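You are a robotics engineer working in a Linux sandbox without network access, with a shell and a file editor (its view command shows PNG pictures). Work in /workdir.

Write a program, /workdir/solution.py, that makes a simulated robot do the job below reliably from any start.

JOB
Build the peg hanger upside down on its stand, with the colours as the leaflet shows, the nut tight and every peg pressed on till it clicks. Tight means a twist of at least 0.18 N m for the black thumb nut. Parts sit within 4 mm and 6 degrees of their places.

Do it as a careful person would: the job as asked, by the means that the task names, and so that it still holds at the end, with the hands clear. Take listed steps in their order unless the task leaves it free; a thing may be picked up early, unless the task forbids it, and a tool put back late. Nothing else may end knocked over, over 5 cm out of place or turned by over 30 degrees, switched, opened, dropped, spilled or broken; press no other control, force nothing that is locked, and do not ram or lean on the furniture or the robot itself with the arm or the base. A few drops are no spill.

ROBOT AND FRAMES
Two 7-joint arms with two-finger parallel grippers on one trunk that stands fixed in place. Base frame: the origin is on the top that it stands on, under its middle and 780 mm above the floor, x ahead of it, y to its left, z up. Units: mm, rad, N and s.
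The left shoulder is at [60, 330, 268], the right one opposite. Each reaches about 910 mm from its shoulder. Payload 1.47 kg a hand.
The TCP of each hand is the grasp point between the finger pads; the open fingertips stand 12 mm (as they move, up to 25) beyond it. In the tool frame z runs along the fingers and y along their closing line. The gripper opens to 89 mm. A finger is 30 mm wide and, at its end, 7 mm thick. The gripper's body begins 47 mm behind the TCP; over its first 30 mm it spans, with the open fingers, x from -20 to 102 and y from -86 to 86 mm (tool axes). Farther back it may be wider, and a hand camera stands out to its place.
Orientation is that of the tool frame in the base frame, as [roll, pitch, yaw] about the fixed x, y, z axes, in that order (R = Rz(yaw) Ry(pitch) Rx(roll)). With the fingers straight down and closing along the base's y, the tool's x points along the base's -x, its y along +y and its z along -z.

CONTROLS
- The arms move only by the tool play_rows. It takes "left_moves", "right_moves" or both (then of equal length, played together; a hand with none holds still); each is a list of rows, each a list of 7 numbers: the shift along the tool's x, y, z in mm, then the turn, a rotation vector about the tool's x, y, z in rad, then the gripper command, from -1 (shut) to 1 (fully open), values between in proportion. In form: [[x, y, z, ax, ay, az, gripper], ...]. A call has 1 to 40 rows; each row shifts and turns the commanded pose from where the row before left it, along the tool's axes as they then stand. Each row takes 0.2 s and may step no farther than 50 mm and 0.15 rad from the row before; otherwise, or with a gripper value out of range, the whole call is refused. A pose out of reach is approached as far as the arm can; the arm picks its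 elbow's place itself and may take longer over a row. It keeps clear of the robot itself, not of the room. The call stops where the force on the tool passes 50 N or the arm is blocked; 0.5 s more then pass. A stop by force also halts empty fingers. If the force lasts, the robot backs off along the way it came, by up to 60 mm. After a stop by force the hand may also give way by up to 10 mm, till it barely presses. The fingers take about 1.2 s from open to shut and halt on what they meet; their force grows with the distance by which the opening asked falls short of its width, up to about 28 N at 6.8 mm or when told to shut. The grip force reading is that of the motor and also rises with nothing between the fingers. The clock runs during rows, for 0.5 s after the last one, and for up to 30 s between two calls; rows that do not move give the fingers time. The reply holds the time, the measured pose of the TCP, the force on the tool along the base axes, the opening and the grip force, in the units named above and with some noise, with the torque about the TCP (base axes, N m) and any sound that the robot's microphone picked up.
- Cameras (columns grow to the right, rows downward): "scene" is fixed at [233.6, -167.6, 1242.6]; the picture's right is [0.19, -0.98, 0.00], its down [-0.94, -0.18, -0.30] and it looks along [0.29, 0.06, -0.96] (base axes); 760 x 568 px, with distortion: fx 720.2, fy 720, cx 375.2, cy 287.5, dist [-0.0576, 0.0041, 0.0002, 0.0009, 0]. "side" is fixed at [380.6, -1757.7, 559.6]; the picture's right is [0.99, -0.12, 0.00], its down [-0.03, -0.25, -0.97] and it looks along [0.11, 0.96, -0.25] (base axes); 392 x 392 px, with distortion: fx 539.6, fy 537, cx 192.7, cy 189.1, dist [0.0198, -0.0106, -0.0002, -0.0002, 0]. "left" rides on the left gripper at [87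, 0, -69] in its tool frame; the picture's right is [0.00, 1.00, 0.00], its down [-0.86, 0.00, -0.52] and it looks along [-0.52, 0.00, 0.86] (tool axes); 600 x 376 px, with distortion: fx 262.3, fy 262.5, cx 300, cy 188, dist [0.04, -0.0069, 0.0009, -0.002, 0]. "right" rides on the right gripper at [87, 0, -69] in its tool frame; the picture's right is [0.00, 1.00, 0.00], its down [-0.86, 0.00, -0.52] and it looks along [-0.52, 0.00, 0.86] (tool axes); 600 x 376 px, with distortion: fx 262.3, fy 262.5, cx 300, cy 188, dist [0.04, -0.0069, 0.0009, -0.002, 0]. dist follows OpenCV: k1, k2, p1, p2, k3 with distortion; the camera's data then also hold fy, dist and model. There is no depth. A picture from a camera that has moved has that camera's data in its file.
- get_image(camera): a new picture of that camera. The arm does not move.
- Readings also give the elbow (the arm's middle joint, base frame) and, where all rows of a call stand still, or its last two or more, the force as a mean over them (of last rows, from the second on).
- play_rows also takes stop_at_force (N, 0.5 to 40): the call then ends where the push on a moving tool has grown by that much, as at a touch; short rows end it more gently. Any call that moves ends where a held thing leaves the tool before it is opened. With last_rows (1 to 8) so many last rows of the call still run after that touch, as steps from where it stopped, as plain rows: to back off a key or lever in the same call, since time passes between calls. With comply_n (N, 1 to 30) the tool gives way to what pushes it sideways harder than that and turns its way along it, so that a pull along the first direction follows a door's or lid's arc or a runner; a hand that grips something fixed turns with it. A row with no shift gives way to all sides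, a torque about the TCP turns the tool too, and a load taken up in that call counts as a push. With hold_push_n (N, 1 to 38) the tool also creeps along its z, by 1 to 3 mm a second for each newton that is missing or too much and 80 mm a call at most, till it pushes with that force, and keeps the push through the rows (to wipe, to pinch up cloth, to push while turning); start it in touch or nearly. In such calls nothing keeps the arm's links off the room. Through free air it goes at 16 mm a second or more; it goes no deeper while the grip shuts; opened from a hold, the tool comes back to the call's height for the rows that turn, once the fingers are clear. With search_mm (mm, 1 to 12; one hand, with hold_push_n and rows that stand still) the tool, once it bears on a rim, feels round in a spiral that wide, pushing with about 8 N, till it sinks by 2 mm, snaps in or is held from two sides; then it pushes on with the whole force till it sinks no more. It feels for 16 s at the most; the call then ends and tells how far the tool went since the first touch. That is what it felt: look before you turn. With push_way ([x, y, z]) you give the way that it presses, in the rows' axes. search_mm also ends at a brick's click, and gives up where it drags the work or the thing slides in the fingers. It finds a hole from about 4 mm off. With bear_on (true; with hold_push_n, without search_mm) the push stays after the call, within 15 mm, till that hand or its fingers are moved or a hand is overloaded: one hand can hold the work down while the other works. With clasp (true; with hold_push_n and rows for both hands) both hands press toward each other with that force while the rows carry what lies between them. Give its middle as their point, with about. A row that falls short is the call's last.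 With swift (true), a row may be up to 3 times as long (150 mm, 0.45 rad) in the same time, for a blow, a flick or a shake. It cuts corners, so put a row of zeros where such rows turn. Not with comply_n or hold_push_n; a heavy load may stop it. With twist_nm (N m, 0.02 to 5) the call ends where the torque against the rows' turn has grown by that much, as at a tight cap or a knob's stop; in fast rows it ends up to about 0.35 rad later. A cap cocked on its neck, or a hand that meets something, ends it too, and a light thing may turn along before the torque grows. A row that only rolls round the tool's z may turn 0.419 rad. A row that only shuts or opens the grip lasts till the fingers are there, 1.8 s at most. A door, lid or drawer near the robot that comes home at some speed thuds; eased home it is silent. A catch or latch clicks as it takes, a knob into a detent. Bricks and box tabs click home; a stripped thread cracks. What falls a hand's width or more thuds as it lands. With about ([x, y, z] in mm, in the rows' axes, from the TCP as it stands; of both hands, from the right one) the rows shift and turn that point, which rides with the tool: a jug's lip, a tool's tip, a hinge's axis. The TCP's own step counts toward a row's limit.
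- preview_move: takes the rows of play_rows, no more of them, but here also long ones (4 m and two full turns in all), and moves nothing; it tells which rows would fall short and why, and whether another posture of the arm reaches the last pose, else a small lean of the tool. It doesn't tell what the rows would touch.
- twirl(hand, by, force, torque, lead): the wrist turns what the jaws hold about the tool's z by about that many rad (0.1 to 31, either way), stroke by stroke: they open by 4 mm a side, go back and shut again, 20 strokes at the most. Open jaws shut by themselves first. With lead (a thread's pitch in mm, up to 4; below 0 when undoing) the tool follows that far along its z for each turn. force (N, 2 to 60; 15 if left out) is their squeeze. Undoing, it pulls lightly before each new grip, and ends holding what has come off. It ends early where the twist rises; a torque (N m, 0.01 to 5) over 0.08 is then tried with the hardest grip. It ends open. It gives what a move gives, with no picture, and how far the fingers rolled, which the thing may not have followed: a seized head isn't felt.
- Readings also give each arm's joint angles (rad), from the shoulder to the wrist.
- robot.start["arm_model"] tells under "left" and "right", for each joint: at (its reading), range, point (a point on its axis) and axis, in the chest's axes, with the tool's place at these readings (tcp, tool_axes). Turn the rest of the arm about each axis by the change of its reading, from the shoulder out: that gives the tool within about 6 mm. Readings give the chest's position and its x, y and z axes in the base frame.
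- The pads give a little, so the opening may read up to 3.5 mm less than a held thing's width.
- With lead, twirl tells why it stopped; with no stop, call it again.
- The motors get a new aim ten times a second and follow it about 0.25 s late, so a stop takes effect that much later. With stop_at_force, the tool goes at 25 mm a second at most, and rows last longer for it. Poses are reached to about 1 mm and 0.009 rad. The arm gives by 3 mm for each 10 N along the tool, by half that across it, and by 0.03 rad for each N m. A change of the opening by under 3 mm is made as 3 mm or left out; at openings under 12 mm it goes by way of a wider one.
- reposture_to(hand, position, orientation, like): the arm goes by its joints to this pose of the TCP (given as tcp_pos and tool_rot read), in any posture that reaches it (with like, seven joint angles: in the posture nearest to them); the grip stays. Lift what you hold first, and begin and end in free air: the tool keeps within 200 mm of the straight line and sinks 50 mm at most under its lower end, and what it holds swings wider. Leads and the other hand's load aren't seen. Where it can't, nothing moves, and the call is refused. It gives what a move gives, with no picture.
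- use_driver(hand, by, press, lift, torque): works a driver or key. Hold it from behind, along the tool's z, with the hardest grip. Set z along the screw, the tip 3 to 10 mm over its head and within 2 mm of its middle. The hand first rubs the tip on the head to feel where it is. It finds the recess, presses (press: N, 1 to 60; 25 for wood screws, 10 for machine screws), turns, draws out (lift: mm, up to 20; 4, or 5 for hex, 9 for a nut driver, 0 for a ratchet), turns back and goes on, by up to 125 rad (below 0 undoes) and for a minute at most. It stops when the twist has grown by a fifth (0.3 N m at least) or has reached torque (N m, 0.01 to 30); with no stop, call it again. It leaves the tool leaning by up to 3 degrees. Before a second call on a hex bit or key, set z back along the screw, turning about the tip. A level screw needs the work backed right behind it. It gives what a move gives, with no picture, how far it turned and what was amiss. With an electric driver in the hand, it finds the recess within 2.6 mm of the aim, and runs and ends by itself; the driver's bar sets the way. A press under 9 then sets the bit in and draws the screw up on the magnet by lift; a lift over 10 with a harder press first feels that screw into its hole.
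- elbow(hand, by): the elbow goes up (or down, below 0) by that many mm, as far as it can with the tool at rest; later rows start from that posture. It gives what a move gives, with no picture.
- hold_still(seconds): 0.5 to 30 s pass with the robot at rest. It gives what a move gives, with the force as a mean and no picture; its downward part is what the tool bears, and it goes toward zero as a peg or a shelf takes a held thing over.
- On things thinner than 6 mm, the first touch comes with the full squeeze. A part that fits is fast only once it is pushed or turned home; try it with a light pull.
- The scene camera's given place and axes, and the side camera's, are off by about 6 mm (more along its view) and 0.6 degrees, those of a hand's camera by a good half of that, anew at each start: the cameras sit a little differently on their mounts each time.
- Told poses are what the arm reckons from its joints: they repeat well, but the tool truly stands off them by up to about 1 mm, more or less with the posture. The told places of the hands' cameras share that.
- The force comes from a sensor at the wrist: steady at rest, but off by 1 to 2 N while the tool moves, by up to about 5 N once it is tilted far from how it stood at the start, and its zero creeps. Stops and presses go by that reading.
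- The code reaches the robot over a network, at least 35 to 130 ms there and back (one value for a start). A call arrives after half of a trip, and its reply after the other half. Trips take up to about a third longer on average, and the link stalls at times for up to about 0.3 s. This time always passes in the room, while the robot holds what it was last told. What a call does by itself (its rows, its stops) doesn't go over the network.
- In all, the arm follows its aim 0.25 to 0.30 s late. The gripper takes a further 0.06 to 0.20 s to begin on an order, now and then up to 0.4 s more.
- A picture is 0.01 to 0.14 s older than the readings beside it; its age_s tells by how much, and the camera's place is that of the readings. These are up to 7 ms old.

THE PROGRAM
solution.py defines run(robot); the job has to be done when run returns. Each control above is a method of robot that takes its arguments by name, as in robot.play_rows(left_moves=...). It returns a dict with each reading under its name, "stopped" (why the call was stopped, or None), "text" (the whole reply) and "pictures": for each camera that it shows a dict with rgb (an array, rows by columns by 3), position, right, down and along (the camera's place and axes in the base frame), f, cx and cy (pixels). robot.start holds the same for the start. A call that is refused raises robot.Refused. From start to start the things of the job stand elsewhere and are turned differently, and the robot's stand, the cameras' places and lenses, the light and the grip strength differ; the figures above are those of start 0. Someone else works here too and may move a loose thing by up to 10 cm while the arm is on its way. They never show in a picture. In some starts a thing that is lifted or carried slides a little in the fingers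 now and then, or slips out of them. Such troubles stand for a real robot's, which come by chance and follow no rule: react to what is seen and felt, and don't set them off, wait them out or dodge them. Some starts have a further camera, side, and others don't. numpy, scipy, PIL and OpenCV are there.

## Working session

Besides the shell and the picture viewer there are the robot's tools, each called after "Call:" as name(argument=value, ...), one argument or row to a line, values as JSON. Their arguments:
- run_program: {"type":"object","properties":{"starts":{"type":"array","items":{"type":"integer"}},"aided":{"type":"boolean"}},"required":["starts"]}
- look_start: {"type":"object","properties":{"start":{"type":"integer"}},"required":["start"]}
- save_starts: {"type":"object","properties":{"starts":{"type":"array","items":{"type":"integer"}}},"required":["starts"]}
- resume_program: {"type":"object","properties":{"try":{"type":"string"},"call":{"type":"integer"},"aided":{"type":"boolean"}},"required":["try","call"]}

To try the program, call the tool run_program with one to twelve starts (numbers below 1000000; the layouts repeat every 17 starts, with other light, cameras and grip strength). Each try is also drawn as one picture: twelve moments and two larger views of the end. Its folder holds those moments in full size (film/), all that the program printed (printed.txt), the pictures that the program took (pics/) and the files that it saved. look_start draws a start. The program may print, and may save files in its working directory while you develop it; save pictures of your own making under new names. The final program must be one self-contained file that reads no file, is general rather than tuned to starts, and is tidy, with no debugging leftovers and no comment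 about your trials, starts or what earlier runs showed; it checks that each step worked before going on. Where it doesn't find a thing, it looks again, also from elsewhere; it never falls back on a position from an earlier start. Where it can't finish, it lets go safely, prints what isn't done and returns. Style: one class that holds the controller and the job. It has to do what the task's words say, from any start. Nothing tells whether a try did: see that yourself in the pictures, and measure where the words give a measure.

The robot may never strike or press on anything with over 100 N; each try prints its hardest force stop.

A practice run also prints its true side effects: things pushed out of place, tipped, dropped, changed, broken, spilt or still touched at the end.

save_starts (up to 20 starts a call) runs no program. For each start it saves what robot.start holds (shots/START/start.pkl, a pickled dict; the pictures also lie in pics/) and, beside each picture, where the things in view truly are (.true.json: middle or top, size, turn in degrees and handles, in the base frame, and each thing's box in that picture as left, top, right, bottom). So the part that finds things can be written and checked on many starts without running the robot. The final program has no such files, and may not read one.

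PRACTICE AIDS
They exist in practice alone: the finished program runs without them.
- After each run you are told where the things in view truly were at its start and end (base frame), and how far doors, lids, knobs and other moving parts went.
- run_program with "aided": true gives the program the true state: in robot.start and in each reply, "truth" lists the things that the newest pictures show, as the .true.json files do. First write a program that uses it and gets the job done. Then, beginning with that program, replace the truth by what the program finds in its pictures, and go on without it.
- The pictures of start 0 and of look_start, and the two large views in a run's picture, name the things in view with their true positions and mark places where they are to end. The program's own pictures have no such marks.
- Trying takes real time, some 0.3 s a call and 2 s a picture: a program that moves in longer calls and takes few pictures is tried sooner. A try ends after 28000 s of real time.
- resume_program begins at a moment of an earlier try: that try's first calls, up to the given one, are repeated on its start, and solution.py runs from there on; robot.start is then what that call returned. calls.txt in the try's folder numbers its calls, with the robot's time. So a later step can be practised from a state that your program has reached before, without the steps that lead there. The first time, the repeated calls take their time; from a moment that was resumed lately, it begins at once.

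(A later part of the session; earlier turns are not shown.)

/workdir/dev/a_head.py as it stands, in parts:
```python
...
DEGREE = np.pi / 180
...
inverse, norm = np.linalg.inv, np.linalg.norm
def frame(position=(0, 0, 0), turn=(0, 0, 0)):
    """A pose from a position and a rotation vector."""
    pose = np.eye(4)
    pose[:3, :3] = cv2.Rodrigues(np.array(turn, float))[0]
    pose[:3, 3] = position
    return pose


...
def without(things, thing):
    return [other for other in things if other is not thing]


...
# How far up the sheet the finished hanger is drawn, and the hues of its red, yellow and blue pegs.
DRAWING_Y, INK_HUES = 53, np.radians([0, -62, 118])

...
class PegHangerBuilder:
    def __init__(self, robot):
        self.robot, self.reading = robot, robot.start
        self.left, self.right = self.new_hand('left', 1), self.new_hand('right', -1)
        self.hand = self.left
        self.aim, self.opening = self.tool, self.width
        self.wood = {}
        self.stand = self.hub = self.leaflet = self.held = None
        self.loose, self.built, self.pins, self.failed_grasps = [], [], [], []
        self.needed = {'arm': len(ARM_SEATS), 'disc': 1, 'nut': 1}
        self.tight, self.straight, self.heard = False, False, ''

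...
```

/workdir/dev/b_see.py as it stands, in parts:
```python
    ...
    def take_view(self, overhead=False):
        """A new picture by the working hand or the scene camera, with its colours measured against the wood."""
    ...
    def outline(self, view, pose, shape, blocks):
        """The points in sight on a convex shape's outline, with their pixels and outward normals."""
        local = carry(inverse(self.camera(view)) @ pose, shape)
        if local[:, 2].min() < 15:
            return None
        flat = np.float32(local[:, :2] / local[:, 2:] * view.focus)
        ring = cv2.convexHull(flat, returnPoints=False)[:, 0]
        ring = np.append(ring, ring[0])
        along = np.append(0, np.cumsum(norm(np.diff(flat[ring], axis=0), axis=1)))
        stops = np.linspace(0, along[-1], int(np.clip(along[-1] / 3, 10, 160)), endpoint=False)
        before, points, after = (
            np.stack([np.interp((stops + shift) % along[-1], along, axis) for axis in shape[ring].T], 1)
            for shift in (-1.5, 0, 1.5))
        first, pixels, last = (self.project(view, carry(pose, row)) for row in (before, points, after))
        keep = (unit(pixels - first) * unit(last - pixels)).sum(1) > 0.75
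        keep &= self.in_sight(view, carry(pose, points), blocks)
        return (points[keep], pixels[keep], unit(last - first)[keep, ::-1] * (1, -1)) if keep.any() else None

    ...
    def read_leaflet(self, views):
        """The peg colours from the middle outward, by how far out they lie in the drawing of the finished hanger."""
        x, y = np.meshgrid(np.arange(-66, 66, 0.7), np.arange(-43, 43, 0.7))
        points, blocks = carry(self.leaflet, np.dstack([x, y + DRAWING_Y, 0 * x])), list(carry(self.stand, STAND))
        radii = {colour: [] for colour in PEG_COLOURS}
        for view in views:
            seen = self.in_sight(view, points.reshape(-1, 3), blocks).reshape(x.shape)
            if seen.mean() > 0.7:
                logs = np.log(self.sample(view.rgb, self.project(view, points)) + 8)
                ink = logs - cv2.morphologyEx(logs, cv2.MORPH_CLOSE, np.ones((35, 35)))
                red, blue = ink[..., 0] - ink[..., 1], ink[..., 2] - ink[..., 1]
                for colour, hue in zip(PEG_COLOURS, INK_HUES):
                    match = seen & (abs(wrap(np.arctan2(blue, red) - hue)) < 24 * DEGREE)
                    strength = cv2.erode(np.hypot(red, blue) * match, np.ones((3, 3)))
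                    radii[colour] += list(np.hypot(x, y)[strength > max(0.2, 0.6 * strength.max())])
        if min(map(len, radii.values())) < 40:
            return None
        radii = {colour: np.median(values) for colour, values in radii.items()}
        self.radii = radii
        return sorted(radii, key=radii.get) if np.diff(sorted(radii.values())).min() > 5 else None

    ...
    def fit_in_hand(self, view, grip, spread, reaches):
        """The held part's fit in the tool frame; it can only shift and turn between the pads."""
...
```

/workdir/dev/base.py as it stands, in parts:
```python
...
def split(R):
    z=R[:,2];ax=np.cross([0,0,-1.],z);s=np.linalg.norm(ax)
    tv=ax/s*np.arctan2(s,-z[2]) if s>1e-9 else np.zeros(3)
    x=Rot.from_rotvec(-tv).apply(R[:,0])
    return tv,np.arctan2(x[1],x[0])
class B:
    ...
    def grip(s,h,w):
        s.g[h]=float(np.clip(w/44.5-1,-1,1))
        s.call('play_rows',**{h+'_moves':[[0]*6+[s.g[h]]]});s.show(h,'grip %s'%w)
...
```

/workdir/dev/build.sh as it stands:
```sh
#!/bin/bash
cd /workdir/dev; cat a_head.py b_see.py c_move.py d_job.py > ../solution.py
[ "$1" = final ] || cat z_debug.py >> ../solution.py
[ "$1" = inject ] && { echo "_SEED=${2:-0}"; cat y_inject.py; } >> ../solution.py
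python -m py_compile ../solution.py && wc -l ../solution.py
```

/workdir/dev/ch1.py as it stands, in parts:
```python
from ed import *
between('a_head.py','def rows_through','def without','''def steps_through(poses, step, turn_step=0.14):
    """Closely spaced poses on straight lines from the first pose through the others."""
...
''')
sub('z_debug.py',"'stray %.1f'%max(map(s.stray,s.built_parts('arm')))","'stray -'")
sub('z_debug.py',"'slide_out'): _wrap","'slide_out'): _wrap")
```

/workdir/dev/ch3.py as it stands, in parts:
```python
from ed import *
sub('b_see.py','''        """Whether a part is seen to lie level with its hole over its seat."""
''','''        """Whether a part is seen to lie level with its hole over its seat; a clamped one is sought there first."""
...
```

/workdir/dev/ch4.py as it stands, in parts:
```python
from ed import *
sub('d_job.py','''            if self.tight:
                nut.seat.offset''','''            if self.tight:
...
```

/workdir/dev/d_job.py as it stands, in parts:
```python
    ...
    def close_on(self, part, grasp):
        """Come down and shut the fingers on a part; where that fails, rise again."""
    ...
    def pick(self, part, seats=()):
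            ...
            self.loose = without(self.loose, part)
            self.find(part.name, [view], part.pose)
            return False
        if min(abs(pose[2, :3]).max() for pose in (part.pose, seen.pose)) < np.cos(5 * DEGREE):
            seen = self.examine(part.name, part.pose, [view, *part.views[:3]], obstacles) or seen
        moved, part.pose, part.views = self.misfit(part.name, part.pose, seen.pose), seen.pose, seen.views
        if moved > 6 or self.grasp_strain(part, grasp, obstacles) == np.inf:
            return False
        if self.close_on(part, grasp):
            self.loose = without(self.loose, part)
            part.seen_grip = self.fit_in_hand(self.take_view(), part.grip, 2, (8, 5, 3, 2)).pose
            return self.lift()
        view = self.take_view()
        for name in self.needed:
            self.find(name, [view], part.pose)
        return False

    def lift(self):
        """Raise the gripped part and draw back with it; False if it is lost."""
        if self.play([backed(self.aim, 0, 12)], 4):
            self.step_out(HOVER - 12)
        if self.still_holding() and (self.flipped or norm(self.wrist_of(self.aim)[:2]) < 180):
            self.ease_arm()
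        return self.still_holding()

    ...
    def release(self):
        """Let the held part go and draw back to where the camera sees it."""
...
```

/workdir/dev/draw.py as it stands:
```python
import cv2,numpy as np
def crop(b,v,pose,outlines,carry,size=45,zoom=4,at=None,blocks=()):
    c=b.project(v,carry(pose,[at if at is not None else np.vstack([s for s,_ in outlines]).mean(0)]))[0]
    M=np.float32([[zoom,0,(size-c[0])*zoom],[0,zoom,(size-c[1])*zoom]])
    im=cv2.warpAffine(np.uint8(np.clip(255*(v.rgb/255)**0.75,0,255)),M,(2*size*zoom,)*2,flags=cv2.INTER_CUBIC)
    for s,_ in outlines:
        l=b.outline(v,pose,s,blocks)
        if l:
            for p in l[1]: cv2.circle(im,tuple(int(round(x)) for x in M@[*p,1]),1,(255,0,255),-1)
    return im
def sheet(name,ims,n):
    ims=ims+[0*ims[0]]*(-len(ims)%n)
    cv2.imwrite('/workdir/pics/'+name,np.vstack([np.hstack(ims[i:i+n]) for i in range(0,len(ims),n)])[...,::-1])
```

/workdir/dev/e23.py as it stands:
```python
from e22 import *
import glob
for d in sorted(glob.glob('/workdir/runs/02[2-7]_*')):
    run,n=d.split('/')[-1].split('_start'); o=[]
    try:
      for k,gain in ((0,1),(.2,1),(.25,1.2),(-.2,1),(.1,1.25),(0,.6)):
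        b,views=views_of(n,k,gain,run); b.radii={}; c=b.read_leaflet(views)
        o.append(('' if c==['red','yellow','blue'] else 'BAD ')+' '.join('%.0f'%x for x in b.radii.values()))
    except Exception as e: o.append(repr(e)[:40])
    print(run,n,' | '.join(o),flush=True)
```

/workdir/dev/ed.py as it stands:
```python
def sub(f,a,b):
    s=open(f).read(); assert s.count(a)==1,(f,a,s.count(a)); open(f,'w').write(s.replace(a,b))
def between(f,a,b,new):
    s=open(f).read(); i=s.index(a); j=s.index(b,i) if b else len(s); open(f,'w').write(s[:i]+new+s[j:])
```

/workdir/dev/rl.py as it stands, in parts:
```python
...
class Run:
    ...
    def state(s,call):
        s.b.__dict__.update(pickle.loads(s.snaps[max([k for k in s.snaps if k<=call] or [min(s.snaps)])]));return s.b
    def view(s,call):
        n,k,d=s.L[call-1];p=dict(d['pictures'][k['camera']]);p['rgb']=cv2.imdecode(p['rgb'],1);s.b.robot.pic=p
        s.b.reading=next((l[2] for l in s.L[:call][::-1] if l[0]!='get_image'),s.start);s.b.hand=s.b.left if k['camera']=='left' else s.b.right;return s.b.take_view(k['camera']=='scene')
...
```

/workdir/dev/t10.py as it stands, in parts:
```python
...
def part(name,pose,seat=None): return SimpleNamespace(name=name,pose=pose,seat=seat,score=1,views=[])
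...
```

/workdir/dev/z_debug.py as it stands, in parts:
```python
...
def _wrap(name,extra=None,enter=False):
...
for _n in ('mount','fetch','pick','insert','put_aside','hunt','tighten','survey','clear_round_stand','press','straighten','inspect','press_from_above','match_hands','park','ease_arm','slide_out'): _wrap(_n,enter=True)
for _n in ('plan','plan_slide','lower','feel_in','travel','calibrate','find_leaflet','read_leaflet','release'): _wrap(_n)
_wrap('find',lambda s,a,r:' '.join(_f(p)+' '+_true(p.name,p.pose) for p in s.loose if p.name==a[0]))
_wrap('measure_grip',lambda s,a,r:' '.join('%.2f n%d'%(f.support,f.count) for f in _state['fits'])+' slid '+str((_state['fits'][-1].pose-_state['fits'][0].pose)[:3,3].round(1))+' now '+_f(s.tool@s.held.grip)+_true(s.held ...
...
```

```bash
cd /workdir/dev; cat > e25.py <<'E'
from rl import *
import re
res=[]
for d in sorted(glob.glob('/workdir/runs/027_*')):
    if d[-3:] in('103','109'): continue
    R=Run(d.split('/')[-1]); b=R.state(0); c=0; pose=None
    for l in open(d+'/trace.txt'):
        l=l.strip(); m=re.match(r'#(\d+)',l)
        if m: c=int(m[1])
        m=re.match(r'= examine arm -> armP\((\S+) (\S+) (\S+) y(\S+) t(\S+)\)',l)
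        if m: pose=frame([float(m[i]) for i in (1,2,3)],float(m[4])*DEGREE*Z) if float(m[5])<3 else None
        if l.startswith('< pick'):
            if 'True' in l and pose is not None:
                k=max(p for p in R.pics if p<=c); v=R.view(k); grip=inverse(b.tool)@pose; b.held=SimpleNamespace(name='arm',pose=pose)
                grip[1,3]=0; row=[]
                for s in (0,8,-8,15,-15,30,-30,60,-60):
                    f=b.fit_in_hand(v,grip@frame(s*X),2,(8,5,3,2)); row.append((f.support,np.mean(list(f.shares.values()) or [0]),len(f.shares)))
                res.append(row); print(d[-3:],k,' '.join('%.2f/%.2f'%r[:2] for r in row),row[0][2],'x%.0f'%(inverse(grip)[0,3]))
            pose=None
E
python e25.py
```

```text
100 58 0.88/0.82 0.69/0.57 0.62/0.32 0.48/0.17 0.57/0.21 0.35/0.22 0.62/0.28 0.33/0.38 0.69/0.43 4 x19
100 80 0.91/0.95 0.64/0.47 0.65/0.51 0.61/0.47 0.48/0.24 0.36/0.21 0.30/0.11 0.64/0.71 0.48/0.53 4 x-15
100 106 0.28/0.14 0.26/0.12 0.35/0.13 0.22/0.08 0.41/0.21 0.21/0.22 0.61/0.40 0.03/0.06 0.69/0.32 4 x-12
100 211 0.96/0.97 0.72/0.58 0.67/0.48 0.66/0.50 0.49/0.22 0.39/0.26 0.33/0.12 0.63/0.77 0.54/0.62 4 x-14
100 237 0.91/0.93 0.63/0.56 0.70/0.58 0.65/0.58 0.57/0.46 0.41/0.20 0.31/0.12 0.45/0.47 0.58/0.64 4 x-10
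100 265 0.87/0.78 0.62/0.34 0.65/0.47 0.57/0.26 0.51/0.30 0.61/0.26 0.35/0.12 0.63/0.34 0.21/0.26 4 x-15
101 61 0.57/0.58 0.47/0.43 0.45/0.32 0.45/0.43 0.33/0.17 0.35/0.23 0.23/0.14 0.51/0.57 0.24/0.22 4 x-15
101 87 0.93/0.96 0.44/0.33 0.64/0.54 0.35/0.16 0.41/0.28 0.35/0.13 0.26/0.10 0.65/0.71 0.51/0.57 4 x-15
101 112 0.86/0.93 0.51/0.34 0.51/0.35 0.46/0.28 0.58/0.38 0.36/0.17 0.35/0.13 0.55/0.62 0.52/0.49 4 x-6
101 145 0.82/0.72 0.63/0.53 0.55/0.44 0.59/0.25 0.48/0.24 0.71/0.40 0.39/0.33 0.46/0.32 0.15/0.22 4 x-19
102 62 0.92/0.90 0.60/0.34 0.67/0.43 0.54/0.37 0.55/0.34 0.60/0.31 0.41/0.15 0.67/0.61 0.34/0.48 3 x-50
102 83 0.87/0.78 0.61/0.41 0.68/0.49 0.55/0.25 0.48/0.20 0.65/0.37 0.35/0.12 0.79/0.65 0.27/0.22 4 x-15
102 104 0.96/0.99 0.68/0.50 0.76/0.63 0.53/0.26 0.57/0.38 0.45/0.23 0.35/0.13 0.83/0.83 0.50/0.58 4 x-15
102 130 0.95/0.93 0.59/0.28 0.60/0.38 0.54/0.26 0.47/0.22 0.47/0.25 0.38/0.18 0.71/0.75 0.57/0.64 4 x-6
102 155 0.88/0.82 0.57/0.24 0.69/0.38 0.54/0.20 0.62/0.29 0.42/0.15 0.52/0.27 0.64/0.70 0.51/0.40 4 x-10
102 181 0.86/0.87 0.69/0.63 0.57/0.52 0.50/0.22 0.50/0.32 0.53/0.19 0.27/0.21 0.67/0.46 0.33/0.39 4 x-7
104 63 0.91/0.97 0.60/0.50 0.77/0.62 0.42/0.15 0.59/0.36 0.39/0.14 0.43/0.20 0.63/0.72 0.59/0.71 4 x-14
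104 88 0.94/0.98 0.66/0.48 0.71/0.57 0.58/0.39 0.55/0.37 0.34/0.13 0.34/0.12 0.62/0.72 0.55/0.69 4 x-16
104 113 0.84/0.74 0.65/0.42 0.62/0.44 0.56/0.23 0.45/0.16 0.63/0.27 0.33/0.11 0.75/0.57 0.25/0.39 4 x-14
104 139 0.80/0.70 0.67/0.48 0.57/0.44 0.59/0.26 0.50/0.18 0.71/0.43 0.32/0.12 0.77/0.52 0.17/0.23 4 x-18
105 62 0.40/0.30 0.47/0.35 0.32/0.13 0.35/0.15 0.25/0.10 0.34/0.11 0.13/0.06 0.34/0.25 0.07/0.05 3 x-1
105 84 0.92/0.97 0.52/0.43 0.68/0.51 0.44/0.32 0.46/0.39 0.37/0.18 0.26/0.10 0.66/0.70 0.52/0.67 4 x-16
105 109 0.92/0.97 0.62/0.50 0.72/0.61 0.57/0.47 0.57/0.49 0.29/0.15 0.30/0.11 0.40/0.43 0.60/0.69 4 x-13
105 134 0.94/0.98 0.65/0.46 0.75/0.64 0.56/0.39 0.54/0.35 0.36/0.17 0.35/0.13 0.68/0.74 0.49/0.58 4 x-15
105 147 0.80/0.93 0.59/0.48 0.58/0.48 0.44/0.27 0.39/0.18 0.36/0.17 0.28/0.12 0.70/0.78 0.42/0.61 4 x-15
105 174 0.85/0.74 0.68/0.53 0.62/0.45 0.57/0.23 0.46/0.16 0.62/0.30 0.33/0.12 0.71/0.51 0.27/0.34 4 x-14
106 63 0.84/0.74 0.63/0.47 0.62/0.43 0.46/0.17 0.52/0.28 0.41/0.20 0.42/0.16 0.60/0.64 0.57/0.41 4 x5
106 84 0.98/0.97 0.68/0.49 0.64/0.47 0.51/0.27 0.49/0.20 0.43/0.22 0.34/0.13 0.70/0.76 0.54/0.63 4 x-15
106 120 0.97/0.97 0.59/0.30 0.59/0.33 0.52/0.29 0.57/0.32 0.40/0.25 0.34/0.12 0.56/0.44 0.40/0.33 3 x-8
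106 147 0.97/0.99 0.69/0.48 0.60/0.43 0.51/0.30 0.59/0.36 0.44/0.23 0.34/0.13 0.76/0.78 0.56/0.63 4 x-7
106 174 0.89/0.80 0.68/0.53 0.63/0.48 0.60/0.27 0.48/0.17 0.62/0.31 0.34/0.12 0.75/0.58 0.31/0.40 4 x-15
107 61 0.94/0.96 0.70/0.51 0.77/0.63 0.46/0.20 0.56/0.37 0.40/0.20 0.34/0.13 0.69/0.75 0.52/0.60 4 x-15
107 97 0.91/0.84 0.69/0.56 0.67/0.52 0.49/0.19 0.47/0.17 0.50/0.25 0.33/0.12 0.67/0.54 0.34/0.39 4 x-4
107 123 0.89/0.78 0.63/0.47 0.67/0.47 0.56/0.26 0.47/0.17 0.62/0.28 0.34/0.12 0.73/0.53 0.29/0.33 4 x-15
107 153 0.82/0.85 0.47/0.20 0.52/0.18 0.45/0.20 0.54/0.24 0.41/0.14 0.43/0.21 0.58/0.58 0.62/0.44 4 x-11
108 79 0.98/0.99 0.58/0.44 0.68/0.44 0.48/0.36 0.53/0.26 0.33/0.16 0.40/0.18 0.63/0.76 0.60/0.70 4 x-15
108 104 0.92/0.97 0.59/0.44 0.73/0.62 0.45/0.34 0.49/0.32 0.33/0.12 0.33/0.12 0.58/0.72 0.50/0.54 4 x-15
108 129 0.88/0.90 0.54/0.28 0.59/0.37 0.53/0.24 0.44/0.16 0.42/0.20 0.35/0.13 0.61/0.61 0.49/0.53 4 x-7
108 154 0.92/0.90 0.72/0.63 0.61/0.55 0.58/0.54 0.55/0.45 0.56/0.30 0.31/0.19 0.49/0.37 0.33/0.39 4 x-9
110 60 0.83/0.87 0.67/0.49 0.61/0.48 0.54/0.37 0.47/0.22 0.47/0.23 0.34/0.13 0.66/0.74 0.52/0.56 4 x-15
110 85 0.96/0.97 0.66/0.53 0.73/0.59 0.57/0.43 0.50/0.22 0.30/0.19 0.39/0.18 0.36/0.42 0.65/0.71 4 x-13
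110 110 0.95/0.94 0.61/0.50 0.66/0.53 0.50/0.40 0.58/0.51 0.25/0.10 0.38/0.17 0.39/0.38 0.68/0.72 4 x-10
110 136 0.86/0.79 0.65/0.44 0.56/0.43 0.67/0.33 0.45/0.16 0.58/0.27 0.34/0.12 0.75/0.61 0.23/0.33 4 x-16
111 59 0.97/0.99 0.71/0.52 0.69/0.59 0.53/0.23 0.51/0.23 0.44/0.24 0.40/0.19 0.71/0.78 0.58/0.69 4 x-15
111 85 0.93/0.96 0.67/0.52 0.76/0.65 0.44/0.16 0.46/0.24 0.42/0.25 0.32/0.12 0.64/0.73 0.60/0.70 4 x-15
111 111 0.90/0.82 0.54/0.20 0.67/0.49 0.58/0.26 0.49/0.24 0.64/0.29 0.36/0.18 0.77/0.61 0.29/0.29 4 x-15
111 136 0.89/0.76 0.68/0.44 0.62/0.35 0.68/0.44 0.58/0.28 0.45/0.26 0.37/0.13 0.56/0.41 0.42/0.48 3 x-8
```

```bash
cd /workdir/dev; python - <<'E'
from ed import *
sub('a_head.py',"DRAWING_Y, INK_HUES = 53,","DRAWING_Y, INK_HUES = 56,")
sub('b_see.py',"< 40:\n            return None\n        radii","< 25:\n            return None\n        radii")
sub('b_see.py',"sorted(radii.values())).min() > 5","sorted(radii.values())).min() > 3")
sub('d_job.py',"""        if self.close_on(part, grasp):
            self.loose = without(self.loose, part)
            part.seen_grip = self.fit_in_hand(self.take_view(), part.grip, 2, (8, 5, 3, 2)).pose
            return self.lift()
""","""        if self.close_on(part, grasp):
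            if self.grip_confirmed():
                self.loose = without(self.loose, part)
                return self.lift()
            self.release()
""")
sub('d_job.py','''    def lift(self):
''','''    def grip_confirmed(self):
        """Note how the part looks in the fingers. In doubt, an arm is gripped once more: it may have moved endwise."""
        fit = self.fit_in_hand(self.take_view(), self.held.grip, 2, (8, 5, 3, 2))
        self.held.seen_grip = fit.pose
        self.doubt = self.held.name == 'arm' and fit.support < 0.72 and not self.doubt
        return not self.doubt

    def lift(self):
''')
sub('a_head.py',"self.tight, self.straight, self.heard = False, False, ''","self.tight = self.straight = self.doubt = False\n        self.heard = ''")
sub('z_debug.py',"'read_leaflet','release'): _wrap(_n)","'read_leaflet','release'): _wrap(_n)\n_wrap('grip_confirmed',_fits)")
E
python e23.py | grep -v Error > o1.txt; grep BAD o1.txt; python - <<'E'
import re,numpy as np
v=np.array([[int(x) for x in c.split()[-3:]] for l in open('/workdir/dev/o1.txt') for c in l.split('|') if len(c.split())>=3 and 'BAD' not in c])
print(v.min(0),v.max(0),np.diff(v,axis=1).min(0))
E
```

```text
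024 3 4 15 29 | 5 15 30 | BAD  | 4 15 29 | 4 17 30 | 4 15 29
[ 4 14 28] [ 8 20 37] [ 7 10]
```

```bash
cd /workdir/dev; python - <<'E'
from ed import *
sub('b_see.py',"        self.radii = radii\n","")
E
./build.sh
```

```text
1714 ../solution.py
```

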